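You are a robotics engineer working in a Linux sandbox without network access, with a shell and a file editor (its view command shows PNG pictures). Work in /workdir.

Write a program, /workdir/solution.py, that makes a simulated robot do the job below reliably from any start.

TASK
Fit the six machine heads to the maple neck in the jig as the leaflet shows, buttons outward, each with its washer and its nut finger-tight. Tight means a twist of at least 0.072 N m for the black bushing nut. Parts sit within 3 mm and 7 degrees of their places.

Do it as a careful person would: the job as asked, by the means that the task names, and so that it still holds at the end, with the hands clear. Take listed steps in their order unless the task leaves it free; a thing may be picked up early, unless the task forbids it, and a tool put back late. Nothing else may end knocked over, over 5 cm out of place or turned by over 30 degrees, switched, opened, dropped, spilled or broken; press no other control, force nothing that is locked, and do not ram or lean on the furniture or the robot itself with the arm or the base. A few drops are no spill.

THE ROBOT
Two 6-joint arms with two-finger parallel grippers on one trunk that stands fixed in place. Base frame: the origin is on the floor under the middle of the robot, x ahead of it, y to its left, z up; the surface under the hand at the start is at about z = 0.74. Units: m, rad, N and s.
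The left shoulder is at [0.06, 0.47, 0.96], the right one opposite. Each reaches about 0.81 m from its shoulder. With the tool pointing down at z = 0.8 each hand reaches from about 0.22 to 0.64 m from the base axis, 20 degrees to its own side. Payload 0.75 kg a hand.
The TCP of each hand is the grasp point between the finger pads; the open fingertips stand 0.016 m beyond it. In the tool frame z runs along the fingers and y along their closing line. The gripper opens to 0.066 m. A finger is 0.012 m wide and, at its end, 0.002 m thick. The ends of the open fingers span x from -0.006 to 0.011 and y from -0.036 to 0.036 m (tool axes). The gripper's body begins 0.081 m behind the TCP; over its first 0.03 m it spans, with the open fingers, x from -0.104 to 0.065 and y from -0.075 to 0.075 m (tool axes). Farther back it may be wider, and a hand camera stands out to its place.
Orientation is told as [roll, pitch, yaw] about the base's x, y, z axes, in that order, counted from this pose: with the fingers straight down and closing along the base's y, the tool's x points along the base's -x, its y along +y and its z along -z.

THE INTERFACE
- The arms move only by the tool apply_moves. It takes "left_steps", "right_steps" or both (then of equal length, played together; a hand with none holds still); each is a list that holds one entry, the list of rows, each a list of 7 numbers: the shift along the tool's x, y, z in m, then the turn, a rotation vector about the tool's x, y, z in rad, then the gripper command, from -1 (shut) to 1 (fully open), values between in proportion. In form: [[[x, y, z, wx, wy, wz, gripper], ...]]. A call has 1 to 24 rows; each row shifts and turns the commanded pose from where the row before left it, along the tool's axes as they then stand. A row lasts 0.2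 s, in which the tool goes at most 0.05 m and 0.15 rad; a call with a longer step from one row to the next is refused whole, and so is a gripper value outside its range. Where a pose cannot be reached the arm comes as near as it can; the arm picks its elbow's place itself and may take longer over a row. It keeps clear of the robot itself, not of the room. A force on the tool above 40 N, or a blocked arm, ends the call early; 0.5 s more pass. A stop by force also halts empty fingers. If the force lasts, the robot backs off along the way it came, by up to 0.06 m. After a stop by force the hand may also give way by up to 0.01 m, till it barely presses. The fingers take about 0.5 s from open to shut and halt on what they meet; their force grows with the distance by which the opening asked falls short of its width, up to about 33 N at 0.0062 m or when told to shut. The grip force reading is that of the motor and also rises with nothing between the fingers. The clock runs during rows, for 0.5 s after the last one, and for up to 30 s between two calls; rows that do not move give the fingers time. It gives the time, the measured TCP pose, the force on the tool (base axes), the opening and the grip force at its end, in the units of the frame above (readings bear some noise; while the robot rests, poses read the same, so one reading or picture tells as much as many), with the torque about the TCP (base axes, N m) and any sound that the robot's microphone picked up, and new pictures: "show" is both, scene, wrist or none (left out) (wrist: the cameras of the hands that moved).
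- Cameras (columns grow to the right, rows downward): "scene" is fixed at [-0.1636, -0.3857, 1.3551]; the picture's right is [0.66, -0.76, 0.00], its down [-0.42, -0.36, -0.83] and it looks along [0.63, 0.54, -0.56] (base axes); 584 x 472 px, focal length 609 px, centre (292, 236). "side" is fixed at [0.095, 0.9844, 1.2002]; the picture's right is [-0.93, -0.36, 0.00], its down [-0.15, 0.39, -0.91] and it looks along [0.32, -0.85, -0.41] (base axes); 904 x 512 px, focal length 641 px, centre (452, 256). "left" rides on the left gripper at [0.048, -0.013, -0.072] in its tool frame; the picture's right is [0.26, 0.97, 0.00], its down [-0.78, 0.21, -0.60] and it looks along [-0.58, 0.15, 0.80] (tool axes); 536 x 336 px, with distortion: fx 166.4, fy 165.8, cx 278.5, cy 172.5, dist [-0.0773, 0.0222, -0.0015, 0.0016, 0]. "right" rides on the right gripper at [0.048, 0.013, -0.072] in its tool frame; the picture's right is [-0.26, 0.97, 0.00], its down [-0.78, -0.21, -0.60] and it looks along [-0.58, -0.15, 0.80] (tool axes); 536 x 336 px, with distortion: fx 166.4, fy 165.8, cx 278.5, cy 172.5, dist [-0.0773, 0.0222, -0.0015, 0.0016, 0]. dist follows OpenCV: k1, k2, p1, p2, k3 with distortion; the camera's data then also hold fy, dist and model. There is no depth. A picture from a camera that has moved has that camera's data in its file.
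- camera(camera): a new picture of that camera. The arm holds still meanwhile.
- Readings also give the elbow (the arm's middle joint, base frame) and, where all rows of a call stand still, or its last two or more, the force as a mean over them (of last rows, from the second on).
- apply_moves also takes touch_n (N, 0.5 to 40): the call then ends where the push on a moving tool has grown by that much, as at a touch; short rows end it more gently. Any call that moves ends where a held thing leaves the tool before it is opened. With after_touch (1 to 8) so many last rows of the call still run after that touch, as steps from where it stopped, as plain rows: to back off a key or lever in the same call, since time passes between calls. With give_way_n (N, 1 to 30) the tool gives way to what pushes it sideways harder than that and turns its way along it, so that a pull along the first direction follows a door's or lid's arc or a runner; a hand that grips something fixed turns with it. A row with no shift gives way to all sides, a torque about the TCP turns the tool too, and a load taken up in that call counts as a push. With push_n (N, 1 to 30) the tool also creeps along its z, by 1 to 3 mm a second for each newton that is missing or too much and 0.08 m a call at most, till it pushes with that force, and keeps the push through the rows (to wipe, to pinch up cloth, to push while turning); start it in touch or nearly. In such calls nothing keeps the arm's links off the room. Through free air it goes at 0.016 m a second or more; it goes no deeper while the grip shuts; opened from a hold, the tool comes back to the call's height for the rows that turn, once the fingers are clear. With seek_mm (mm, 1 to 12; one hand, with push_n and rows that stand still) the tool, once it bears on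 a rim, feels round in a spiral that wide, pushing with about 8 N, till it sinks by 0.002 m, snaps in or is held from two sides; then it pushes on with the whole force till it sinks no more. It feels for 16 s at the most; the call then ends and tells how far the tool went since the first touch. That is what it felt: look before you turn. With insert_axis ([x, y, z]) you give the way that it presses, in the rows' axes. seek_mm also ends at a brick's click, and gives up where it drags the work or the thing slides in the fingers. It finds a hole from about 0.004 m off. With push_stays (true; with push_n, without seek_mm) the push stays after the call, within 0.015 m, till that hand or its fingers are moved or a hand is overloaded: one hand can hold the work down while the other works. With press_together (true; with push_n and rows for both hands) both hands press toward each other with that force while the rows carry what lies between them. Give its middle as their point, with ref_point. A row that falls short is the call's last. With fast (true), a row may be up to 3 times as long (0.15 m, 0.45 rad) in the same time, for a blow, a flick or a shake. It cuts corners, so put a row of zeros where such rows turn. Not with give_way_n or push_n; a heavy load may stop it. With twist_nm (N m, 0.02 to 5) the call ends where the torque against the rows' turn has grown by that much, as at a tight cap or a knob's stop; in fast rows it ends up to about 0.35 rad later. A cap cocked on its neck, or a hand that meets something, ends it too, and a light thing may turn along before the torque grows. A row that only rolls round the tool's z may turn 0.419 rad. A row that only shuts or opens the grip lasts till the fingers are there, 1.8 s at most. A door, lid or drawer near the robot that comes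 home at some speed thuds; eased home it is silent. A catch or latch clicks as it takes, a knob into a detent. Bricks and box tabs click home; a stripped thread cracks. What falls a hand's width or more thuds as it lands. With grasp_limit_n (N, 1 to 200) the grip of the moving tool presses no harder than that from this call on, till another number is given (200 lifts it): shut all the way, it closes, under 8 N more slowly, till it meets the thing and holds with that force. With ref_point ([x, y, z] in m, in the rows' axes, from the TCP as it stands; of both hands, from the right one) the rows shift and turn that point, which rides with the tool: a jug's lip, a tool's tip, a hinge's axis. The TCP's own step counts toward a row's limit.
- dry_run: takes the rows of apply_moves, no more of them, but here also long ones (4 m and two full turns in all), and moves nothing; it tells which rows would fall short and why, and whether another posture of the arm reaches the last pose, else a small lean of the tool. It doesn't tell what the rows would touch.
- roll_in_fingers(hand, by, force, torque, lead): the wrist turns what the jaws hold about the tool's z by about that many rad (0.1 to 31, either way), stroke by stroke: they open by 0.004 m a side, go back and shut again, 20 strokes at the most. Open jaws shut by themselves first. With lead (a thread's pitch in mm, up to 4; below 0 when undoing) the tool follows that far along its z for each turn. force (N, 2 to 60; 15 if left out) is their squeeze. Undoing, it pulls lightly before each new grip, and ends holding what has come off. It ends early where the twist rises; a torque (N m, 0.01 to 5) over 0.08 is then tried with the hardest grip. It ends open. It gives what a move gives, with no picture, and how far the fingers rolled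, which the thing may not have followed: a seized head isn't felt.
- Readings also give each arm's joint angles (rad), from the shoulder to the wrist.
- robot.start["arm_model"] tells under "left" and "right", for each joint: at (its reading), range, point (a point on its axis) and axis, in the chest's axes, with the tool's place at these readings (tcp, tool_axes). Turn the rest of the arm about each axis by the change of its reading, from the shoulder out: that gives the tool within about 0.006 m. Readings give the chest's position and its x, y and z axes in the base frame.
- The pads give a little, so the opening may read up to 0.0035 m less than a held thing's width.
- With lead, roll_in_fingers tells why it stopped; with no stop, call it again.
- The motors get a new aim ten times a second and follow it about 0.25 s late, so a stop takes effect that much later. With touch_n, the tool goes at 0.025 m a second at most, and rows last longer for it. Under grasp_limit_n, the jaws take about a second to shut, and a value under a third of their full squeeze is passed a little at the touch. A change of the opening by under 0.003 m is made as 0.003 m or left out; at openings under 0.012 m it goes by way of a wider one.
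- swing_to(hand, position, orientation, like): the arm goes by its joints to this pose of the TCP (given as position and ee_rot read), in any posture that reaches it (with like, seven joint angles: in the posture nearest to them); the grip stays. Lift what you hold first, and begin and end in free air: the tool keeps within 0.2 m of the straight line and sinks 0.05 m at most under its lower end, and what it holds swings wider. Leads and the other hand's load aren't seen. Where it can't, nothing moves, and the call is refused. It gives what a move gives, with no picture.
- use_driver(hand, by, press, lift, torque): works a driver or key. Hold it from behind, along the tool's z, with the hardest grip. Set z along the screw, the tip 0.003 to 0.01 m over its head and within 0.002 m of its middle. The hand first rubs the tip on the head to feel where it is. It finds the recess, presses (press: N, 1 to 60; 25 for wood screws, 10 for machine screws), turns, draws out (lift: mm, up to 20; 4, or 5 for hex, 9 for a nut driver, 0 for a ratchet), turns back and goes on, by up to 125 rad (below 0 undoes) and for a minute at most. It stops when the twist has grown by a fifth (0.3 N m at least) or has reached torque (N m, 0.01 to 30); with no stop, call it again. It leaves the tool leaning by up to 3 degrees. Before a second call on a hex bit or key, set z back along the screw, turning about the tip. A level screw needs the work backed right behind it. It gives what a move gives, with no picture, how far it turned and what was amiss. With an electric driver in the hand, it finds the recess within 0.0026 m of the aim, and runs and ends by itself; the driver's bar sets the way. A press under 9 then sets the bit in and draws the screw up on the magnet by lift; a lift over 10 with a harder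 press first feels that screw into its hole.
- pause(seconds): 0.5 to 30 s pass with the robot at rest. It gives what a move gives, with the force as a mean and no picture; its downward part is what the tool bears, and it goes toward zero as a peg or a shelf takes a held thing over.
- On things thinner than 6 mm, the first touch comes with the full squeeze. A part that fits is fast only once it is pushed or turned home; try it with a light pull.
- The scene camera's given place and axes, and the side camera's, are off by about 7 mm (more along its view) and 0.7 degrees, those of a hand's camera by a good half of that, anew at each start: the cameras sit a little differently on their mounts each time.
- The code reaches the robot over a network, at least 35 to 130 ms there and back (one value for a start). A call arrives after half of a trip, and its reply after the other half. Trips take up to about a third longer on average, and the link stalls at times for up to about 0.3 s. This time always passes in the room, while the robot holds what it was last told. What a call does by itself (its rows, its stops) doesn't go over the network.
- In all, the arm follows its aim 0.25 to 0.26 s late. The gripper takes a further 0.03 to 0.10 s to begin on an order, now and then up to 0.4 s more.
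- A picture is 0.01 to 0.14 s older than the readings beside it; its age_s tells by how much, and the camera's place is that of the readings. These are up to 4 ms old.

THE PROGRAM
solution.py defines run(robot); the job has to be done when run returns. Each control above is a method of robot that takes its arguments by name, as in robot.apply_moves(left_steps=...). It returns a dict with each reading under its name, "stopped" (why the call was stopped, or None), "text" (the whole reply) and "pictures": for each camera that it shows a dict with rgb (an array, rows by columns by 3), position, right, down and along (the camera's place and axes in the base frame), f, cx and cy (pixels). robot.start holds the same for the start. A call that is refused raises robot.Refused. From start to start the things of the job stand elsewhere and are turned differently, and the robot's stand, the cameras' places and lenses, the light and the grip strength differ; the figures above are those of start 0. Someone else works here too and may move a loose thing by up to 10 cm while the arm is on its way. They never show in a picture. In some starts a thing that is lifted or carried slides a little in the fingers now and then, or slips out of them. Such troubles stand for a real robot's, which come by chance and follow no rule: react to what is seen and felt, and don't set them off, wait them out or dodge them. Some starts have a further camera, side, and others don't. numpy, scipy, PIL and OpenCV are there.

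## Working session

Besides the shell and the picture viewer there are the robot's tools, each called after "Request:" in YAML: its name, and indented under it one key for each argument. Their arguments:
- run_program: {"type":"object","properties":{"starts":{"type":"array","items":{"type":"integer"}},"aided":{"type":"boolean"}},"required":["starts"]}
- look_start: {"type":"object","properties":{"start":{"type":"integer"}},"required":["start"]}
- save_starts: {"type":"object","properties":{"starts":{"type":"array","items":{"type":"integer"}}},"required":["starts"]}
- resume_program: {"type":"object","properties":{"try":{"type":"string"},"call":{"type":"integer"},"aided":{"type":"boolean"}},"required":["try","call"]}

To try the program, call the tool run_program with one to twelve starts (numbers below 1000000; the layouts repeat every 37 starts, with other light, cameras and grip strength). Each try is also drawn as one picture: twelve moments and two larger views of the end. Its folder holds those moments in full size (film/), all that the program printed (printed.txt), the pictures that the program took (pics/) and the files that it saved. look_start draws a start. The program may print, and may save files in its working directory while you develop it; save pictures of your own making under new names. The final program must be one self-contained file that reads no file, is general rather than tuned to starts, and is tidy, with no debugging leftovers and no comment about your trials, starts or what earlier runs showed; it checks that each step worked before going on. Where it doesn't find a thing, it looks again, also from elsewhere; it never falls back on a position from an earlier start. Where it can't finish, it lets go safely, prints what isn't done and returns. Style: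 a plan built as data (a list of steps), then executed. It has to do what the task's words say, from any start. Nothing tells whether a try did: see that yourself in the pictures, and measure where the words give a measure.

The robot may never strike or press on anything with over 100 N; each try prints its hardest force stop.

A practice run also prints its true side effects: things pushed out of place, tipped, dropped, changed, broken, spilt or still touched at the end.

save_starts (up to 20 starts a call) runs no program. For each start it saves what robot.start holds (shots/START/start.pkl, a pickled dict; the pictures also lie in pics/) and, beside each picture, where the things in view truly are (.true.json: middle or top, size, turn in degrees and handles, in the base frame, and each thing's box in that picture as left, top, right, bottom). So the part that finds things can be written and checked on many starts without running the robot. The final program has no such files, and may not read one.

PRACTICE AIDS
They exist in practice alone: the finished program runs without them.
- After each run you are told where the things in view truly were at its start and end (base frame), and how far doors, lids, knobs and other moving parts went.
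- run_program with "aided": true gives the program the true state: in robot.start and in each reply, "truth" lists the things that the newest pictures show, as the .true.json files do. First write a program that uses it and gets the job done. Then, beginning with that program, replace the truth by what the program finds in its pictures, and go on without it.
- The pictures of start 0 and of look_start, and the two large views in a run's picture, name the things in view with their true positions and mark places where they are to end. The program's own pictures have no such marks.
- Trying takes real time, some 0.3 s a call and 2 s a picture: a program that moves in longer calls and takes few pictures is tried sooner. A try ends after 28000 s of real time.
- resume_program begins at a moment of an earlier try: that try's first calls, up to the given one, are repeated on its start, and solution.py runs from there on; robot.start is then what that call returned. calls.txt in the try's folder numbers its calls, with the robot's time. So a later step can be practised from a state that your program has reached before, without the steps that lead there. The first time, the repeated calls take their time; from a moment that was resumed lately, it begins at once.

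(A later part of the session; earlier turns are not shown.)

```bash
cd /workdir && cat src/h_neck.py src/i_posts.py src/j_run.py
```

```text
    # The neck is too heavy for an outstretched arm, so one end of it always stays propped.

    def find_neck(self, views):
        """Tells whether the views show the neck: on the bench, with its heel on the rest, or on the machine heads."""
        def guesses():
            for height in (0.0, POST_TOP, 0.02, 0.04) if self.neck else (0.0,):
                score, pose = spot_neck(views, np.arange(-0.12, 0.33, 2 * MM), np.arange(-0.4, 0.4, 2 * MM), height)
                tip, prop = apply(pose, [[0, NECK_TIP, 0], [0, (REST_FRONT - pose[1, 3]) / pose[1, 1], 0]])
                if score > 0.5:
                    yield lying(tip, prop * [1, 1, 0] + REST_TOP * (abs(prop[0]) < 0.045) * UP, NECK_TIP)
                if not height and len(self.fitted) >= len(POSTS):
                    yield NECK_HOME

        for guess in guesses():
            neck = fit_neck(views, guess, np.r_[5 * MM, 5 * MM, (2 if guess[2, 3] < 0.01 else 6) * MM, 0.005, 0.02, 0.05])
            log('neck', mm(guess[:3, 3]), mm(untwist(neck.pose)), round(neck.quality, 2))
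            if neck.quality > 0.65:
                self.neck = neck
                return True
        return False

    def neck_is_down(self):
        return self.neck is not None and np.linalg.norm(self.neck.place - NECK_HOME[:3, 3]) < 4 * MM

    def look_for_neck(self):
        places = [apply(self.neck.pose, [-0.02, 0.03, 0])] * bool(self.neck) + [np.array([0.1, y, 0]) for y in (0.05, -0.08, 0.18)]
        if not any(self.find_neck([self.look_at(place, 0.22, arm=self.arms[0] if place[1] > 0 else None)]) for place in places):
            raise Setback("the neck is not in sight")

    def grasp_neck(self, arm, hold):
        arm.opening = FULL_OPENING
        view = self.snap(arm, shifted(self.neck.pose @ hold, 0.045 * UP))
        seen = fit_part([view], self.neck, np.r_[5 * MM, 5 * MM, 2 * MM, 0.002, 0.002, 0.01], (8, 6, 4, 3, 2), axes=self.neck.pose[:3, :3], trace=neck_outlines)
        log('hover', mm(untwist(inverse(self.neck.pose @ frame(hold[:3, 3])) @ seen.pose @ frame(hold[:3, 3]))), round(seen.quality, 2))
        if seen.quality < 0.5:
            raise Setback("the neck is not where it was")
        self.neck.pose = shifted(self.neck.pose, (seen.pose @ hold - self.neck.pose @ hold)[:3, 3] * [1, 1, 0.5])
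        goal = self.neck.pose @ hold
        for height in (25 * MM, 8 * MM):
            arm.move(shifted(goal, height * UP), stride=0.005)
        arm.move(goal, stride=0.002, free=False)
        width = arm.grip(0.0, force=200)
        log('gripped', mm(width), mm(arm.pose[:3, 3] - goal[:3, 3]))
        if not 0.036 < width < 0.06:
            self.release_neck(arm)
            raise Setback("the fingers missed the neck")

    def carry_neck(self, arm, hold, pose, prop, stride=0.008, free=True):
        self.trail.append((arm.pose, arm.load))
        arm.load = borne(hold[1, 3], prop)
        arm.move(pose @ hold, stride=stride, free=free)
        log('  carried', mm(arm.pose[:3, 3] - (pose @ hold)[:3, 3]), mm(rotvec(arm.pose[:3, :3] @ (pose @ hold)[:3, :3].T)), np.round(arm.efforts(), 1), round(np.linalg.norm(arm.reply['left_ft_force'])), mm(arm.width))
        if np.linalg.norm((arm.pose - pose @ hold)[:3, 3]) > 0.014 or arm.width < 0.036:
            raise Setback("the neck did not follow")

    def take_neck_back(self):
        """Go back the way that the neck has come, unless the posts are in its holes, and let it go."""
        arm, self.doubts, self.neck.quality = self.arms[0], 1, 0.0
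        threaded = apart(self.neck.place, NECK_HOME[:3, 3]) < 6 * MM and self.neck.place[2] < POST_TOP - 6 * MM
        for pose, load in self.trail[::-1]:
            if arm.width > 0.036 and not threaded:
                with contextlib.suppress(Setback):
                    arm.move(pose, stride=0.008)
                arm.load = load
        self.release_neck(arm)

    def release_neck(self, arm):
        arm.load, self.trail = 0.0, []
        arm.move(arm.pose)
        arm.grip(FULL_OPENING)
        self.rise(arm, 0.1)

    def move_neck(self, course_of, spots, pitches):
        arm = self.arms[0]
        hold = best_hold(arm, self.ground(self.neck), spots, pitches, course_of(self.neck.pose))
        self.grasp_neck(arm, hold)
        for pose, prop, _ in course_of(self.neck.pose)[1:]:
            self.carry_neck(arm, hold, pose, prop)
        self.neck.pose = pose
        self.release_neck(arm)

    def uncover_heads(self):
        """Where the neck has come to lie on the machine heads without going down over them, lay it beside the plate."""
        if self.neck and not self.neck.quality:
            self.look_for_neck()
        if self.neck_is_down():
            self.doubts = 0
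        elif self.neck and self.neck.place[0] < 0.08 and self.neck.place[2] > 0.012:
            self.move_neck(aside_course, *HEADSTOCK_HOLDS)
            self.doubts = 1

    def heel_rests(self):
        self.look_for_neck()
        return abs(apply(self.neck.pose, [0, REST_BACK - self.neck.place[1], 0])[0]) < 0.025

    def draw_heel_in(self):
        """Where the heel lies too far out to be gripped, hook its far edge and draw it nearer."""
        for _ in range(3):
            heel = apply(self.neck.pose, [0, 0.5, 0]) * [1, 1, 0]
            if heel[0] - self.arms[0].root[0] > 0.655:
                self.drag(heel + [0.04, 0, 0.016], np.array([HEEL_LANE - 0.008 - heel[0], 0, 0]), self.ground(self.neck))
                self.look_for_neck()

    def rest_heel(self):
        if not self.neck_is_down() and not self.heel_rests():
            self.draw_heel_in()
            self.move_neck(heel_course, (0.44, 0.48, 0.52), np.arange(0, 41, 8))
            if not self.heel_rests():
                raise Setback("the heel is not on the rest")

    def watch_headstock(self, hold, first):
        """Find the carried neck with the other hand's camera; gives the `hold` on it, rolled but little from the `first`."""
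        arm, eye = self.arms
        view, guess = eye.look(), arm.pose @ inverse(hold)
        spread = np.r_[8 * MM, 8 * MM, 8 * MM, 0.01, 0.03, 0.03]
        best = Part(NECK, guess)
        for x, y in itertools.product((0, -4 * MM, 4 * MM, -9 * MM, 9 * MM), repeat=2):
            seen = fit_part([view], Part(NECK, shifted(guess, [x, y, 0])), spread, (5, 4, 3, 2, 1.5), trace=functools.partial(neck_outlines, reach=0.15))
            best = max(best, seen, key=lambda part: part.quality)
            if best.quality > 0.75:
                break
        log('  seen', mm(untwist(best.pose)), 'expected', mm(best.place - guess[:3, 3]), round(best.quality, 2), tru(eye, 'neck', best.place))
        if best.quality < 0.45:
            raise Setback("the headstock is not in sight")
        self.neck, hold = best, inverse(best.pose) @ arm.pose
        roll = rotvec(hold[:3, :3] @ first[:3, :3].T)[1]
        return frame(axes=rot_y(np.clip(roll, -2 * DEG, 2 * DEG) - roll)) @ hold

    def lower_neck(self):
        """Lift the headstock over the posts and thread it down, while the other hand's camera watches."""
        arm, eye = self.arms
        if self.neck_is_down():
            return
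        self.grasp_neck(arm, best_hold(arm, self.ground(self.neck), *HEADSTOCK_HOLDS, headstock_course(self.neck.pose)))
        self.trail.append((arm.pose, 0.0))
        hold = first = inverse(self.neck.pose) @ arm.pose
        eye.opening = 4 * MM
        self.travel(eye, self.vantage(eye, np.array([0.01, 0.0, 0.075]), 0.18, -0.5, aside=0.15), height=0.15, yields=False)
        for pose, prop, _ in headstock_course(self.neck.pose)[1:]:
            self.carry_neck(arm, hold, pose, prop)
            if abs(pose[0, 3]) < 0.01:
                hold = self.watch_headstock(hold, first)
        for height in (0.07, 0.066, 0.066, 0.056, 0.05, 0.04, 0.03, 0.021):
            pose = lying([0, 0, height], [apply(self.neck.pose, [0, REST_BACK, 0])[0], REST_BACK, REST_TOP])
            self.carry_neck(arm, hold, pose, REST_BACK, stride=0.003, free=height > POST_TOP)
            if height > POST_TOP:
                arm.settle(pose @ hold, across=0.6 * MM, height=2 * MM, turn=0.5 * DEG, tries=4)
            for radius in (1.5 * MM, 2.5 * MM, None):
                hold = self.watch_headstock(hold, first)
                if height > POST_TOP or self.neck.place[2] < max(height, REST_TOP) + 4.5 * MM:
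                    break
                if radius is None:
                    raise Setback("the posts do not enter the holes")
                log('  shake', height)
                arm.move(*[shifted(pose @ hold, radius * along(t) - 2 * MM * UP) for t in np.linspace(0, 4 * np.pi, 20)], pose @ hold, free=False)
        self.neck = Part(NECK, NECK_HOME, 1.0)
        self.release_neck(arm)

    def align_neck(self):
        """See that the neck lies down on the heads, and nudge its heel to the middle of the rest."""
        arm = self.arms[0]
        for _ in range(4):
            views = [self.look_at([0, y, WASHER_SEAT], 0.19) for y in (0.0, 0.22, 0.45)]
            neck = fit_neck(views, NECK_HOME, np.r_[4 * MM, 4 * MM, 3 * MM, 0.005, 0.01, 0.03])
            middle = apply(neck.pose, [0, 0.24, 0])
            log('aligned?', mm(untwist(neck.pose)), mm(middle), round(neck.quality, 2), tru(views[-1].arm, 'neck', middle))
            self.neck, straight = neck, lying(neck.place, [0, REST_BACK, REST_TOP])
            if neck.quality < 0.6 or not self.neck_is_down():
                neck.quality = 0.0
                raise Setback("the neck does not lie on the machine heads")
            if abs(middle[0]) < 1.5 * MM:
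                self.neck = Part(NECK, NECK_HOME, 1.0)
                return
            hold = best_hold(arm, self.ground(neck), (0.4, 0.44, 0.48), np.arange(0, 41, 8), [(neck.pose, 0.0, False), (straight, 0.0, False)])
            self.grasp_neck(arm, hold)
            goal = shifted(arm.pose, ((straight - neck.pose) @ hold)[:3, 3] * [1, 0, 0])
            arm.move(goal, stride=0.002)
            arm.settle(goal, across=1.0 * MM, height=3 * MM, turn=2 * DEG, tries=5)
            self.release_neck(arm)
        raise Setback("the heel does not stay in the middle of the rest")

    # Washers and nuts.

    def post_costs(self, kind, index, height):
        """For each arm, the cost of each tilt and heading of the hand with a part `height` up the post."""
        ground = self.ground(*[self.fitted.get((each.name, index)) for each in (HEAD, WASHER, NUT)])
        return {arm: grip_costs(arm, kind, POSTS[index] + height * UP, ground) for arm in self.arms}

    def slip_over(self, pose):
        """Pass the held ring over the post at `pose` and centre it there, clear above the threaded sleeve."""
        arm = self.hand[0]
        self.insist(self.bring(shifted(pose, (POST_TOP + 17 * MM) * UP)))
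        for _ in range(3):
            arm.swoop(self.holding_at(pose, POST_TOP - MM), 8 * MM, 3.5 * MM)
            log('  over', mm((self.carried() - pose)[:3, 3]), np.round(arm.efforts(), 1), tru(arm, self.hand[1].kind.name, self.carried()[:3, 3]))
            arm.settle(self.holding_at(pose, ROUND_POST), across=0.45 * MM, height=2 * MM, turn=1.0 * DEG, tries=6)
            log('  centred', mm((self.carried() - pose)[:3, 3]), np.round(arm.efforts(), 1), mm(arm.width), tru(arm, self.hand[1].kind.name, self.carried()[:3, 3]))
            self.check_grip()
            if self.carried()[2, 3] < POST_TOP - 2 * MM:
                return
            arm.move(self.holding_at(pose, POST_TOP + 16 * MM), stride=0.004)
            self.insist(arm.look())
        raise Setback("the post does not go through the hole")

    def seen_on_post(self, view, kind, index, height, doubt=0.3 * MM):
        """The part as the view shows it about `height` up the post."""
        shaft = [prism(ring(4.5), height / MM + kind.height / MM, 47.5) + POSTS[index], prism(ring(3.0), 47.5, 59) + POSTS[index]]
        spread = np.r_[0.7 * MM, 0.7 * MM, doubt, 0.02, 0.02, 0.3]
        tries = [fit_part([view], Part(kind, frame(POSTS[index] + height * UP, rot_z(yaw))), spread, (2, 1.5, 1), hidden_by=shaft * (kind is WASHER))
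                 for yaw in ((0.0, 0.35, 0.7) if kind is NUT else (0.0,))]
        part = max(tries, key=lambda part: part.quality)
        log('  on post', kind.name, mm(part.place - POSTS[index]), round(part.yaw / DEG), round(part.quality, 2), tru(view.arm, kind.name, part.place))
        return part

    def press_washer(self, index):
        """Work a washer that hangs on the sleeve's shoulder down with the half-shut fingers; gives the arm and how low they came."""
        turn = self.count("press", index)
        costs = {arm: costs + (turn > 1) * 0.8 * np.abs(wrap(HEADINGS - 2.0 * turn)) for arm, costs in self.post_costs(NUT, index, TURNING_HEIGHT).items()}
        arm = min(self.arms, key=lambda arm: costs[arm].min())
        i, j = np.unravel_index(costs[arm].argmin(), costs[arm].shape)
        pose = grip_pose(WASHER, POSTS[index] + NUT_SEAT * UP, HEADINGS[j], TILTS[i])
        arm.opening = 12.5 * MM
        self.travel(arm, shifted(pose, 0.026 * UP), height=0.07)
        arm.swoop(shifted(pose, 7 * MM * UP), 9 * MM, 2 * MM)
        self.touch_down(arm, pose, arm.pose[2, 3] - pose[2, 3])
        for radius in (1.5 * MM, 2.5 * MM):
            if arm.pose[2, 3] > pose[2, 3] + 1.8 * MM:
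                arm.stir(shifted(pose, (arm.pose - pose)[2, 3] * UP), POSTS[index] + THREAD_START * UP, spiral(radius, 2), PUSH)
                self.touch_down(arm, pose, arm.pose[2, 3] - pose[2, 3])
        rise = (arm.pose - pose)[2, 3]
        log('  pressed', round(TILTS[i] / DEG), round(HEADINGS[j] / DEG), mm((arm.pose - pose)[:3, 3]), np.round(arm.efforts(), 1), tru(arm, 'washer', pose[:3, 3]))
        arm.move(shifted(pose, 0.012 * UP), stride=0.003, free=False)
        arm.opening = GRIPS[WASHER.name].opening
        self.rise(arm, 0.075)
        return arm, rise

    def fit_washer(self, index):
        def lies_flat(view, quality):
            return self.seen_on_post(view, WASHER, index, WASHER_SEAT + 0.5 * MM).quality > quality

        seat = frame(POSTS[index] + WASHER_SEAT * UP)
        if (WASHER.name, index) not in self.fitted:
            axes = self.fetch(WASHER, seat, self.post_costs(WASHER, index, ROUND_POST - 3 * MM))
            arm = self.hand[0]
            self.slip_over(frame(POSTS[index], axes))
            self.fitted[WASHER.name, index] = self.let_go(seat)
            self.rise(arm, 0.075)
            if lies_flat(arm.look(), 0.7):
                return
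        arm, rise = self.press_washer(index)
        if lies_flat(arm.look(), 0.7 if rise > 2.2 * MM else 0.5):
            return
        if rise > 2.2 * MM:
            raise Setback("the washer hangs on the sleeve")
        if not any(lies_flat(self.look_at(seat[:3, 3], 0.13, swing), 0.5) for swing in (-0.7, 0.7)):
            del self.fitted[WASHER.name, index]
            self.look_round(seat[:3, 3])
            raise Setback("the washer is not on its post")

    def start_nut(self, index):
        """Set a nut on the sleeve and give it its first turn, bearing down."""
        if (NUT.name, index) in self.fitted:
            return
        poses = self.post_costs(NUT, index, THREAD_START - 2 * MM)
        strokes = {arm: np.array([stroke_costs(costs, steps) + 6 / steps for steps in START_STEPS]) for arm, costs in poses.items()}
        axes = self.fetch(NUT, frame(POSTS[index] + NUT_SEAT * UP), {arm: costs.min(0) for arm, costs in strokes.items()})
        arm, first = self.hand[0], frame(POSTS[index], axes)
        hand = self.holding_at(first)
        stroke = START_STEPS[strokes[arm][:, tilt_index(hand), np.abs(wrap(HEADINGS - hand_heading(hand))).argmin()].argmin()] * HEADINGS[1]
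        way = [first @ frame(axes=rot_z(-turn)) for turn in np.linspace(0, stroke, 2 + int(stroke / 0.08))]
        self.slip_over(first)
        arm.grip(0.0, force=TIGHTENING_GRIP)
        where = lambda: (mm((self.carried() - first)[:3, 3]), np.round(arm.efforts(), 1), mm(arm.width), tru(arm, 'nut', self.carried()[:3, 3]))
        arm.swoop(self.holding_at(first, THREAD_START + MM), 6 * MM, 1.5 * MM)
        log('  down', *where())
        arm.stir(self.holding_at(first, THREAD_START), POSTS[index] + THREAD_START * UP, spiral(1.3 * MM, 2)[::-1], TOUCH)
        log('  stirred', *where())
        self.check_grip()
        turn = [self.holding_at(pose, THREAD_START) for pose in way]
        self.fitted[NUT.name, index], self.hand = Part(NUT, shifted(way[-1], (THREAD_START - stroke * LEAD) * UP)), None
        arm.move(*turn, free=False, force=PUSH)
        log('  turned', round(stroke / DEG), mm((arm.pose - turn[-1])[:3, 3]), np.round(arm.efforts(), 1), mm(arm.width), tru(arm, 'nut', turn[-1][:3, 3]))
        arm.grip(NUT_OPENING)

    def tighten_nut(self, index):
        """Turn the nut down stroke by stroke, until the fingers begin to ride over its corners."""
        post, nut, step = POSTS[index] + TURNING_HEIGHT * UP, self.fitted[NUT.name, index], HEADINGS[1]
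        price, arm, steps, i, j = cheapest([(costs.min(), arm, steps, *np.unravel_index(costs.argmin(), costs.shape))
                                            for arm, poses in self.post_costs(NUT, index, TURNING_HEIGHT).items()
                                            for steps in STROKE_STEPS for costs in [stroke_costs(poses, steps) + 16 / steps]])
        log('strokes', round(price, 1), arm.side, steps * 7.5, round(TILTS[i] / DEG), round(HEADINGS[j] / DEG))
        if price == np.inf:
            raise Setback("the nut is out of reach")

        def at(turn):
            height = NUT_SEAT + 2 * MM + max(0.0, nut.place[2] - NUT_SEAT) / 4
            return grip_pose(NUT, POSTS[index] + height * UP, HEADINGS[j] - turn, TILTS[i])

        def sweep(start, end):
            return [at(turn) for turn in np.linspace(start, end, 2 + int(abs(end - start) / 0.099))[1:]]

        arm.opening = NUT_OPENING
        self.travel(arm, shifted(at(0.0), 0.025 * UP), height=0.068)
        arm.move(at(0.0), stride=0.004)
        here, stops, blanks = 0.0, 0, 0
        for _ in range(int(9 * 2 * np.pi / max(steps * step, NUT.period))):
            start = (HEADINGS[j] - nut.yaw + step) % NUT.period - step
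            start = max(0.0, start) if start < (steps - 2) * step else 0.0
            arm.move(*sweep(here, start), free=False)
            miss = mm((arm.pose - at(start))[:3, 3])
            arm.settle(at(start), across=1.5 * MM, height=1.8 * MM, turn=2 * DEG, tries=6)
            miss2 = mm((arm.pose - at(start))[:3, 3])
            widths, here = [arm.grip(0.0, force=TIGHTENING_GRIP)], start
            blanks = (blanks + 1) * (widths[0] < 10 * MM)
            free_run = start + (nut.place[2] - NUT_SEAT - 0.55 * MM) / LEAD * (not stops)
            ends = np.linspace(start, steps * step, 1 + max(1, round(steps - start / step)))[1:]
            for end in ends[(ends > free_run) | (ends == ends[-1])] if not blanks else ():
                arm.move(*sweep(here, end), free=False, force=TOUCH if nut.place[2] > NUT_SEAT + 2.5 * MM else TOUCH / 2)
                widths, here = widths + [arm.width], end
                if widths[-1] > min(widths) + 0.55 * MM:
                    break
            log(f'  {(THREAD_START - nut.place[2]) * 1000:.2f}', round(start / DEG), round(here / DEG), miss, miss2, mm((arm.pose - at(here))[:3, 3]), mm(widths)[:1], mm(widths)[1:][-4:], arm.reply[arm.side + '_torque'][2], tru(arm, 'nut', post))
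            arm.grip(NUT_OPENING)
            ride, on_flats = widths[-1] - min(widths), 12 * MM < min(widths) < 13.7 * MM
            stops = (stops + 1) * (on_flats and ride > 0.55 * MM)
            if on_flats:
                turned = here - start - wrap(HEADINGS[j] - start - nut.yaw, NUT.period) - bool(stops) * ride / NUT.radius
                nut.pose = nut.pose @ frame(-turned * LEAD * UP, rot_z(-turned))
            elif not blanks:
                nut.pose = nut.pose @ frame(axes=rot_z(-3 * step))
            tight = stops > (nut.place[2] > NUT_SEAT + MM)
            if tight or blanks > 2:
                break
        self.rise(arm, 0.075)
        view = arm.look()
        low, high = (self.seen_on_post(view, NUT, index, height, 0.7 * MM) for height in (NUT_SEAT + 0.4 * MM, THREAD_START))
        if high.quality > max(0.6, low.quality + 0.15):
            nut.pose, tight = high.pose, False
        elif blanks and low.quality < 0.5:
            del self.fitted[NUT.name, index]
            self.look_round(post)
        if not tight:
            raise Setback("the nut is not tight on its washer")


# ------------------------------------------------------------------------------------------------ the plan

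Step = namedtuple("Step", "stage what action arguments", defaults=((),))
PLACES = range(len(POSTS))
PLAN = [Step("jig", "find the jig", Job.find_jig),
        Step("jig", "calibrate the arms on the jig", Job.calibrate),
        Step("parts", "find the parts", Job.survey),
        Step("room", "make room round the jig", Job.make_room),
        Step("neck", "keep the neck off the plate", Job.uncover_heads),
        *[Step("neck", f"seat machine head {k + 1}", Job.seat_head, (k,)) for k in PLACES],
        Step("neck", "refine the calibration", Job.recalibrate),
        Step("neck", "lay the heel on its rest", Job.rest_heel),
        Step("neck", "lower the neck over the posts", Job.lower_neck),
        Step("neck", "align the neck", Job.align_neck),
        *[Step(f"washer {k + 1}", f"fit washer {k + 1}", Job.fit_washer, (k,)) for k in PLACES],
        *[Step(f"nut {k + 1}", f"{verb} nut {k + 1}", action, (k,))
          for k in PLACES for verb, action in (("start", Job.start_nut), ("tighten", Job.tighten_nut))]]
ATTEMPTS = 8


def attempt(job, what, action, *arguments):
    """Tells whether the action went through."""
    try:
        action(job, *arguments)
    except (Setback, job.robot.Refused) as trouble:
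        print(f"{what}: {trouble}")
        return False
    return True


def carry_out(job, plan):
    """Go through the plan; after a setback, take it up again where that step's stage begins. Gives the steps left undone."""
    at, setbacks = 0, Counter()
    while at < len(plan):
        step = plan[at]
        if attempt(job, step.what, step.action, *step.arguments):
            at += 1
            continue
        setbacks[step.what] += 1
        if not any(attempt(job, "recover", Job.recover) for _ in range(3)) or setbacks[step.what] == ATTEMPTS:
            break
        at = [each.stage for each in plan].index(step.stage)
    return plan[at:]


def run(robot):
    job = Job(robot)
    undone = carry_out(job, PLAN)
    attempt(job, "stand clear", Job.stand_clear)
    print("Not done: " + ", ".join(step.what for step in undone) if undone else "All six machine heads are fitted.")
```

```bash
cd /workdir && cat src/e_cell.py src/d_parts.py
```

```text
# ---------------------------------------------------------------------------------------------- the cell

TRAVEL_HEIGHT, HOVER = 0.115, 0.03


class Cell:
    """Both arms, calibrated against the jig, and their ways across the bench."""

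    def __init__(self, robot):
        self.robot = robot
        self.arms = [Arm(robot, "left"), Arm(robot, "right")]
        self.sightings, self.mounts, self.parked = [], {}, set()
        self.views = []

    def other(self, arm):
        return self.arms[1 - self.arms.index(arm)]

    def nearer(self, place):
        return min(self.arms, key=lambda arm: np.linalg.norm(place - arm.root))

    def park(self, arm):
        if arm not in self.parked:
            self.travel(arm, frame(arm.root * [1, 1, 0] + [0.3, -0.1 * np.sign(arm.shoulder[1]), 0.26], hand_axes(0.0)), yields=False)
            self.parked.add(arm)

    def rise(self, arm, height):
        """Straight up, drawing in toward the shoulder where the arm's reach asks for it."""
        pose = arm.pose
        if pose[2, 3] < height - 5 * MM:
            first = self.within_reach(arm, shifted(pose, min(HOVER, height - pose[2, 3]) * UP), min(arm.q[2], 0.4), 0.02)
            arm.move(first, self.within_reach(arm, shifted(pose, (height - pose[2, 3]) * UP)), stride=0.02)

    @staticmethod
    def within_reach(arm, pose, elbow=0.52, slack=-0.02):
        inward = unit((arm.root - pose[:3, 3]) * [1, 1, 0])
        for way in np.arange(0, 0.1, MM):
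            q = arm.solve(shifted(pose, way * inward), slack)
            if q is not None and q[2] >= elbow:
                return shifted(pose, way * inward)
        return pose

    def travel(self, arm, goal, height=TRAVEL_HEIGHT, yields=True, **options):
        """Up, across by the joints and down to `goal`; the other arm makes room first."""
        if yields:
            self.park(self.other(arm))
        self.parked.discard(arm)
        self.rise(arm, height)
        above = self.within_reach(arm, shifted(goal, max(0.0, height - goal[2, 3]) * UP))
        path = arm.arc(arm.joints_for(above), height - 5 * MM)
        if not np.allclose(above, goal):
            path += path[-1:] + arm.line([goal], 0.02, start=path[-1])
        arm.follow(path, **options)

    def vantage(self, arm, target, distance, swing=0.0, tilt=0.0, aside=0.0):
        """A reachable pose from which the camera has `target` clear of the fingers."""
        sight = unit(np.array([-0.2, aside, 1.0]))
        heading = heading_of(target - arm.root)
        options = itertools.product(np.arange(tilt, 49 * DEG, 3 * DEG), (1.0, 0.75, 0.5, 0.25, 0.0), np.arange(0, 0.2, 0.015))
        for lean, share, back in sorted(options, key=lambda o: o[0] + abs(swing) * (1 - o[1]) + 8 * o[2]):
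            axes = hand_axes(heading + swing * share, lean)
            camera = target - axes @ sight * (distance + back)
            pose = frame(camera - axes @ (arm.mount[:3, 3] - TCP_TO_TIPS[:3, 3]), axes)
            pose[2, 3] = max(pose[2, 3], 0.075)
            q = arm.solve(pose)
            if q is not None and q[2] > BENT + 0.03:
                return pose
        raise Setback(f"the {arm.side} camera cannot look at {np.round(target, 3)}")

    def snap(self, arm, pose, **options):
        self.travel(arm, pose, rest=3, look=True, **options)
        return arm.seen()

    def find_jig(self):
        """Look over the bench until the plate is seen, and move the frame's origin under it."""
        for (x, tilt), (arm, y) in itertools.product([(0.36, 8), (0.44, 22), (0.3, 0)], zip(self.arms[::-1], (-0.12, 0.12))):
            view = self.snap(arm, frame([x, y, 0.25], hand_axes(0.0, tilt * DEG)))
            score, plate = spot_plate(view, np.arange(0.25, 0.8, 2 * MM), np.arange(-0.4, 0.4, 2 * MM))
            if score > 0.75 and fit_plate(view, inverse(plate) @ view.pose):
                for each in self.arms:
                    each.base = inverse(plate) @ each.base
                return
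        raise Setback("the jig's plate is not in sight")

    def sight_plate(self, view, doubt):
        """Add the view to the calibration if it shows the plate within `doubt` of where it is expected."""
        score, plate = spot_plate(view, np.arange(-0.06 - doubt, 0.06 + doubt, 2 * MM), np.arange(-0.084 - doubt, 0.084 + doubt, 2 * MM))
        fit = fit_plate(view, inverse(plate) @ view.pose) if score > 0.6 else None
        if fit:
            self.sightings.append((view, *fit))
        return bool(fit)

    def calibrate(self):
        looks = [(0.26, 0, 10, 0.0, 66), (0.22, 70, 5, 0.0, 40), (0.27, 35, 35, -0.2, 20), (0.20, 0, 0, 0.15, 66),
                 (0.24, -35, 35, 0.2, 30), (0.22, -75, 5, 0.0, 50), (0.30, -50, 20, -0.2, 14), (0.20, 10, 42, 0.0, 66)]
        self.sightings, self.views = [], []
        for arm in self.arms[::-1]:
            views = []
            for distance, swing, tilt, aside, opening in looks:
                arm.opening = opening * MM
                views.append(self.snap(arm, self.vantage(arm, PLATE_TOP * UP, distance, swing * DEG, tilt * DEG, aside), height=0.075))
            if sum(self.sight_plate(view, 0.03) for view in views) < 5:
                raise Setback(f"the {arm.side} camera does not make out the plate")
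            self.mounts[arm] = fit_fingers(views)
            self.views += views
        self.recalibrate()

    def recalibrate(self):
        calibrate(self.arms, self.sightings, self.mounts)
        for view in self.views:
            view.locate()

    def register(self, view):
        """Take the view's pose from the plate, if it shows, and keep the sighting; gives the change of pose."""
        fit = fit_plate(view, view.pose, (4, 3, 2, 2))
        change = fit[0] @ inverse(view.pose) if fit else np.eye(4)
        view.pose, view.tips = change @ view.pose, change @ view.tips
        if fit and view.q[2] > BENT - 0.02:
            self.sightings.append((view, *fit))
        return change

    def look_at(self, place, distance=0.21, swing=0.0, arm=None):
        arm = arm or self.nearer(place)
        arm.opening = FULL_OPENING
        return self.snap(arm, self.vantage(arm, np.asarray(place, float), distance, swing), height=0.1)



# ------------------------------------------------------------------------------------------ the small parts

Piece = namedtuple("Piece", "corners tone hole", defaults=(None, False))
Kind = namedtuple("Kind", "name pieces period radius height")
SIGN = {"black": -1, "white": 1, "steel": 1, "maple": 1, "mirror": 0}


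def prism(outline, *heights):
    return np.array([[x, y, z] for z in heights for x, y in outline]) * MM


def ring(radius, count=16):
    return [radius * along(angle)[:2] for angle in np.arange(count) * 2 * np.pi / count]


def rounded(x0, x1, half, radius):
    return [[(x0 + x1) / 2 + np.sign(x) * ((x1 - x0) / 2 - radius) + x, np.sign(y) * (half - radius) + y]
            for x, y in np.array(ring(radius, 12)) @ rot_z(15 * DEG)[:2, :2]]


def head_pieces(sunk=0.4, metal="steel"):
    return [Piece(prism(rounded(-10, 14, 10, 2.5), sunk, 11.8), "black"),
            Piece(prism(rounded(26.6, 42, 10.7, 7), 7.5, 9.9), "white"),
            Piece(prism([[14, -2], [14, 2], [27, -2], [27, 2]], 6.7, 10.7)),
            Piece(prism(ring(4.5), 12, 35.5), metal),
            Piece(prism(ring(3.0), 35.5, 46.5))]


BUTTON, SLEEVE = np.array([34.3, 0, 8.7]) * MM, 22 * MM * UP
HEAD = Kind("machine head", head_pieces(), 2 * np.pi, 17 * MM, 47 * MM)
HEAD_ON_PLATE, HEAD_IN_POCKET = (HEAD._replace(pieces=head_pieces(sunk, None)) for sunk in (0.4, 3.9))
EMPTY_POCKET = Kind("pocket", [Piece(prism([[x, y] for x in (-10.5, 14.5) for y in (-10.5, 10.5)], 4), "black")], np.pi, 16 * MM, 0.0)
WASHER = Kind("washer", [Piece(prism(ring(8.7, 30), 1.6), "mirror"), Piece(prism(ring(4.9, 20), 1.6), "mirror", True)], 0, 9 * MM, 2 * MM)
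NUT = Kind("nut", [Piece(prism(ring(8.08, 6), 0, 7), "black")], np.pi / 3, 8.1 * MM, 7 * MM)
KINDS = HEAD, WASHER, NUT
HINT_HEIGHTS = {HEAD.name: 8 * MM, WASHER.name: 1 * MM, NUT.name: 3.5 * MM}
TUMBLES = {HEAD.name: [rot_y(100 * DEG) @ rot_z(quarter * np.pi / 2) for quarter in (1, 2, 3)],
           WASHER.name: [rot_y(lean * DEG) for lean in (20, 35, 50, 65)], NUT.name: [rot_y(np.pi / 2) @ rot_z(np.pi / 2)]}
RAIL_TOP, WASHER_SEAT = 8 * MM, 38 * MM
FLOORS = (0.0, RAIL_TOP, PLATE_TOP, WASHER_SEAT)


@dataclass(eq=False)
class Part:
    """A part's frame has its origin on its axis and underside; a head's x points to its button."""
    kind: Kind
    pose: np.ndarray
    quality: float = 0.0
    floor: float = 0.0              # the height of what it lies on

    @property
    def place(self):
        return self.pose[:3, 3]

    @property
    def yaw(self):
        """The heading of its x axis; of a part that leans or lies on its side, that of its z axis."""
        return heading_of(self.pose[:, 2 if self.leans else 0])

    @property
    def leans(self):
        return bool(self.pose[2, 2] < np.cos((45 if self.kind is HEAD else 15) * DEG))


def resting(kind, axes, place):
    """The pose with these axes in which a part, its origin over `place`, comes down to the height of `place`."""
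    return frame(place - min((piece.corners @ axes[2]).min() for piece in kind.pieces) * UP, axes)


def outlines(view, pieces, pose, hidden_by=()):
    """For each piece with a tone: the points of its visible silhouette, their pixels and the normals there."""
    corners = [apply(pose, piece.corners) for piece in pieces] + list(hidden_by)
    flat = [view.project(points) for points in corners]
    hulls = [cv2.convexHull(pixels.astype(np.float32), returnPoints=False).ravel() for pixels in flat]
    covers = [pixels[hull].astype(np.float32) for pixels, hull in zip(flat, hulls)]
    hollow = [piece.hole for piece in pieces] + [False] * len(hidden_by)
    for index, piece in enumerate(pieces):
        if piece.tone is None:
            continue
        hull = hulls[index]
        sides = flat[index][np.roll(hull, -1)] - flat[index][hull]
        ends = np.r_[0, np.cumsum(np.linalg.norm(sides, axis=1) + 1e-9)]
        spots = np.linspace(0, ends[-1], int(np.clip(ends[-1] / 2, 12, 60)), endpoint=False)
        side = np.searchsorted(ends, spots, "right") - 1
        share = ((spots - ends[side]) / np.diff(ends)[side])[:, None]
        points = piece.corners[hull][side] * (1 - share) + piece.corners[np.roll(hull, -1)][side] * share
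        normals = unit(np.c_[sides[side, 1], -sides[side, 0]] + 1e-12) * (-1 if piece.hole else 1)
        pixels, shown = view.project(apply(pose, points)), view.sees(apply(pose, points))
        for other, cover in enumerate(covers):
            if other != index and not hollow[other] and not (piece.hole and other < len(pieces)):
                shown &= np.array([cv2.pointPolygonTest(cover, pixel, True) for pixel in pixels.tolist()]) < -1.5
        if shown.any():
            yield piece.tone, points[shown], pixels[shown], normals[shown]


def contrast(tone, inside, outside):
    if not SIGN[tone]:
        return np.nan_to_num(np.linalg.norm((inside - outside) / (inside + outside + 1e-9), axis=-1))
    return np.nan_to_num(SIGN[tone] * (inside - outside) / (inside + outside + 1e-9))


def likeness(view, part, hidden_by):
    """How sharply the picture changes across the part's silhouette."""
    changes = [contrast(tone, *(sample(view.tones[tone], pixels + way * normals) for way in (-0.8, 0.8)))
               for tone, _, pixels, normals in outlines(view, part.kind.pieces, part.pose, hidden_by)]
    return np.mean([np.tanh(change / 0.07).mean() for change in changes] or [0.0])


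def seek(view, part, radius, yaws=(0.0,), hidden_by=()):
    """Slide and turn the part's silhouette over the picture; gives the best contrast and the pose for it."""
    steps = np.arange(-radius, radius + 1e-9, max(MM, radius / 12))
    shifts = np.array([[x, y, 0] for x in steps for y in steps if np.hypot(x, y) <= radius + 1e-9])
    slides = (view.project(part.place + shifts) - view.project(part.place))[:, None]
    best = (-1.0, part.pose)
    for yaw in yaws:
        pose, scores = frame(part.place, rot_z(yaw) @ part.pose[:3, :3]), []
        for tone, _, pixels, normals in outlines(view, part.kind.pieces, pose, hidden_by):
            inside, outside = (sample(view.tones[tone], pixels + way * normals + slides) for way in (-1.3, 1.8))
            scores.append(np.tanh(contrast(tone, inside, outside) / 0.2))
        if scores:
            score = np.hstack(scores).sum(1) / max(12, sum(each.shape[1] for each in scores))
            best = max(best, (score.max(), shifted(pose, shifts[score.argmax()])), key=lambda each: each[0])
    return best


ON_BENCH = np.r_[5 * MM, 5 * MM, 0.5 * MM, 0.002, 0.002, 0.2]
SURE = 0.75                 # the share of a silhouette that has to fit


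def fit_part(views, part, spread, spans=(3, 2, 1.5, 1), hidden_by=(), axes=np.eye(3), trace=outlines):
    """The part's pose from its silhouettes. `spread` is the doubt of each shift and turn along `axes`."""
    def posed(x):
        return frame(part.place + axes @ x[:3], rot(axes @ x[3:6]) @ part.pose[:3, :3])

    values, spread = np.zeros(6 + len(SIGN)), np.r_[spread, [0.25] * len(SIGN)]
    for span in spans:
        marks, expected = [], 0
        for view in views:
            for tone, points, pixels, normals in trace(view, part.kind.pieces, posed(values), hidden_by):
                found, inside, outside, sound = edges(view.tones[tone], pixels, normals, span, SIGN[tone])
                sound &= contrast(tone, inside, outside) > 0.07
                marks.append((view, points[sound], found[sound], normals[sound], 6 + list(SIGN).index(tone)))
                expected += len(points)
        if sum(len(mark[1]) for mark in marks) < 8:
            return Part(part.kind, part.pose, 0.0, part.floor)

        def misses(x):
            pose = posed(x)
            return np.concatenate([np.sum((view.project(apply(pose, points)) - found) * normals, 1) + x[bias]
                                   for view, points, found, normals, bias in marks])

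        values, _ = refine(misses, values, (0 * values, spread), max(0.5, span / 3), rounds=2)
    return Part(part.kind, posed(values), np.sum(np.abs(misses(values)) < 0.7) / max(expected, 14), part.floor)


def hints(view, xs, ys, keen):
    """Spots in the stretch of bench `xs` by `ys` that look like a nut, a washer or a head's button."""
    step, ys = xs[1] - xs[0], ys[np.abs(ys - view.pose[1, 3]) < 0.28]
    if len(ys) < 20:
        return
    grid = np.stack(np.meshgrid(xs, ys, [0.0], indexing="ij"), -1)[:, :, 0]
    rays = grid - view.pose[:3, 3]
    usable = (view.from_above(view.clear, xs, ys, 0.0) > 0) & (unit(rays)[..., 2] < -0.55) & (np.linalg.norm(rays, axis=-1) < 0.33)
    usable = cv2.erode((usable & (rays @ view.pose[:3, 2] > 0.02)).astype(np.uint8), np.ones((17, 17), np.uint8))

    def around(tone, height, radius):
        flat = cv2.GaussianBlur(view.from_above(view.tones[tone], xs, ys, height * MM), (0, 0), 0.7 * MM / step)
        return np.array([np.roll(flat, np.round(offset * MM / step).astype(int), (0, 1)) for offset in ring(radius, 12)])

    def standing_out(tone, inside, outside):
        return np.sort(contrast(tone, inside, outside), 0)[slice(4, 10) if keen else slice(2, 7)].mean(0)

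    metal, surround = around("steel", 1, 7), around("steel", 4, 13)
    wood = np.median(surround, 0) < 0.87
    colourless = contrast("steel", around("steel", 8, 4.5).mean(0), np.median(surround, 0)) > 0.06
    for kind, least, score in [(NUT, 0.2, standing_out("black", around("black", 3.5, 5.5), around("black", 3.5, 13))),
                               (WASHER, 0.06, standing_out("steel", metal, np.maximum(surround, around("steel", 1, 1)))),
                               (HEAD, 0.18, standing_out("white", around("white", 8, 4.5), around("white", 8, 15)) * colourless)]:
        score = score * usable * wood
        for i, j in np.argwhere((score > least) & (score == cv2.dilate(score, np.ones((13, 13), np.uint8)))):
            yield score[i, j], kind, np.array([xs[i], ys[j], 0.0])


def good_views(views, place, count=3):
    """The views that have `place` close by, from above and clear of the fingers."""
    def merit(view):
        ray = view.pose[:3, 3] - place
        return ray[2] / (ray @ ray)
    around = place + prism(ring(11, 6), 4)
    return sorted((view for view in views if view.sees(around).all() and merit(view) > 1.6), key=merit, reverse=True)[:count]


def sight_line(view, point, height):
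    """The places, one on each level that parts may lie on, over which the line of sight to `point` passes at `height`."""
    ray = view.pose[:3, 3] - point
    return [point + ray * (floor + height - point[2]) / ray[2] - height * UP for floor in FLOORS]


def confirm(views, part, spread):
    """Fit the part to all views; its quality is that in the two views that show it best, each allowed its own small error."""
    part = fit_part(views, part, spread)
    qualities = sorted(fit_part([view], part, np.r_[[MM] * 3, [0.02] * 3], (2, 1.5, 1)).quality for view in views)
    return Part(part.kind, part.pose, np.mean(qualities[-2:]), part.floor)


def best_of(guesses, spread, radius):
    """The best fit from the most promising `guesses`, each of which is a part with the views that show it."""
    sought = sorted(((*seek(views[0], part, radius), views, part) for views, part in guesses), key=lambda each: -each[0])
    parts = [confirm(views, Part(part.kind, pose, floor=part.floor), spread) for score, pose, views, part in sought[:1 + len(guesses) // 12] if score > 0.3]
    return max(parts, key=lambda part: part.quality, default=Part(WASHER, np.eye(4)))


def identify(views, kind, place):
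    """The part of this kind, standing upright, that best explains the hint at `place`."""
    if kind is HEAD:
        guesses = [frame(place - rot_z(yaw) @ (BUTTON * [1, 0, 0]), rot_z(yaw)) for yaw in np.arange(0, 360, 10) * DEG]
    else:
        guesses = [frame(place, rot_z(yaw)) for yaw in ((0.0, 0.35, 0.7) if kind is NUT else (0.0,))]
    return best_of([(views, Part(kind, pose, floor=place[2])) for pose in guesses], ON_BENCH * [1, 1, 3, 1, 1, 1], 4 * MM)


def tumbled(views, kind, place):
    """The part that best fits near `place` if it lies on its side or leans on something."""
    def showing(pose):
        return [view for view in views if kind is not WASHER or unit(view.pose[:3, 3] - place) @ pose[:3, 2] > 0.45]

    middle = kind.pieces[0].corners.mean(0)
    turns = [rot_z(yaw) @ axes for axes in TUMBLES[kind.name] for yaw in np.arange(0, 360, 10 if kind is HEAD else 30) * DEG]
    poses = [resting(kind, axes, place - axes @ middle * [1, 1, 0]) for axes in turns]
    guesses = [(showing(pose)[:3], Part(kind, pose, floor=place[2])) for pose in poses if len(showing(pose)) > 1]
    part = best_of(guesses, np.r_[4 * MM, 4 * MM, 1.5 * MM, 0.2, 0.2, 0.2], 6 * MM)
    grounded = abs((resting(kind, part.pose[:3, :3], place) - part.pose)[2, 3]) < 2.5 * MM
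    return part if grounded and part.leans and len(showing(part.pose)) > 1 else Part(kind, part.pose)


def find_parts(views, xs, ys, ground, keen, lacking):
    """All heads, washers and nuts that the views show in the stretch of bench `xs` by `ys`.

    A `keen` search follows fainter hints. `lacking` tells from the upright parts of which kinds some may have tumbled.
    """
    def untried(what, place, count=3):
        fresh = not any(what == other and np.linalg.norm(place - known) < 6 * MM for other, known in tried)
        tried.extend([(what, place)] * fresh)
        return good_views(views, place, count) if fresh else []

    def sure():
        return distinct(part for part in parts if part.quality > SURE)

    tried, parts = [], []
    found = sorted(((*hint, view) for view in views for hint in hints(view, xs, ys, keen)), key=lambda hint: -hint[0])
    for _, kind, spot, view in found:
        for place in sight_line(view, spot + HINT_HEIGHTS[kind.name] * UP, HINT_HEIGHTS[kind.name]):
            if ground.bears(place) and (seen_by := untried(kind.name, place)):
                parts.append(identify(seen_by, kind, place))
    for kind, (_, hint, spot, view) in itertools.product(lacking([part for part in sure() if part.quality > 0.9]), found):
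        for place in sight_line(view, spot + HINT_HEIGHTS[hint.name] * UP, 7 * MM) if hint is (WASHER if kind is WASHER else NUT) else []:
            taken = any(part.quality > 0.9 and covers(part, place) for part in parts)
            if (ground.props if kind is WASHER else ground.bears)(place) and not taken and (seen_by := untried("tumbled " + kind.name, place, 6)):
                parts.append(tumbled(seen_by, kind, place))
    return sure()


def covers(part, place):
    spots = [(part.place, 0.8 * part.kind.radius)] + [(apply(part.pose, point), 8 * MM) for point in (BUTTON, SLEEVE) if part.kind is HEAD]
    return any(apart(place, spot) < radius + 4 * MM for spot, radius in spots)


def distinct(parts):
    """The best of each group of sightings that lay claim to the same place."""
    kept = []
    for part in sorted(parts, key=lambda part: (part.kind is not HEAD, 0.05 * part.leans - part.quality)):
        if not any(covers(other, part.place) or other.kind is part.kind is HEAD and covers(other, apply(part.pose, BUTTON)) for other in kept):
            kept.append(part)
    return kept


def finger_blocks(view):
    return [apply(view.tips, finger_corners(view.width, side, 0.04)) for side in (-1, 1)]


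def hand_heading(pose):
    return heading_of(np.cross(pose[:3, 1], UP))


def in_fingers(view, kind, held):
    """The part as the view shows it between the fingertips, where it may lie farther in or out than its pose `held`."""
    fingers, axes, pose = finger_blocks(view), rot_z(hand_heading(view.tips)), view.tips @ held
    slides = np.arange(-1, 1.01, 1 / 16) * (4 * MM if kind is WASHER else 6 * MM)
    slid = max((shifted(pose, slide * axes[:, 0]) for slide in slides), key=lambda pose: likeness(view, Part(kind, pose), fingers))
    if kind is WASHER:
        return fit_part([view], Part(kind, slid), np.r_[MM, 0.3 * MM, 0.1 * MM, 0.02, 0.05, 0.01], (1.5, 1), fingers, axes)
    spread = np.r_[1.5 * MM, 0.15 * MM, 0.3 * MM, 0.02, 0.03, 0.03]
    near, far = (fit_part([view], Part(kind, start), spread, hidden_by=fingers, axes=axes) for start in (pose, slid))
    return far if far.quality > near.quality + 0.12 else near
```

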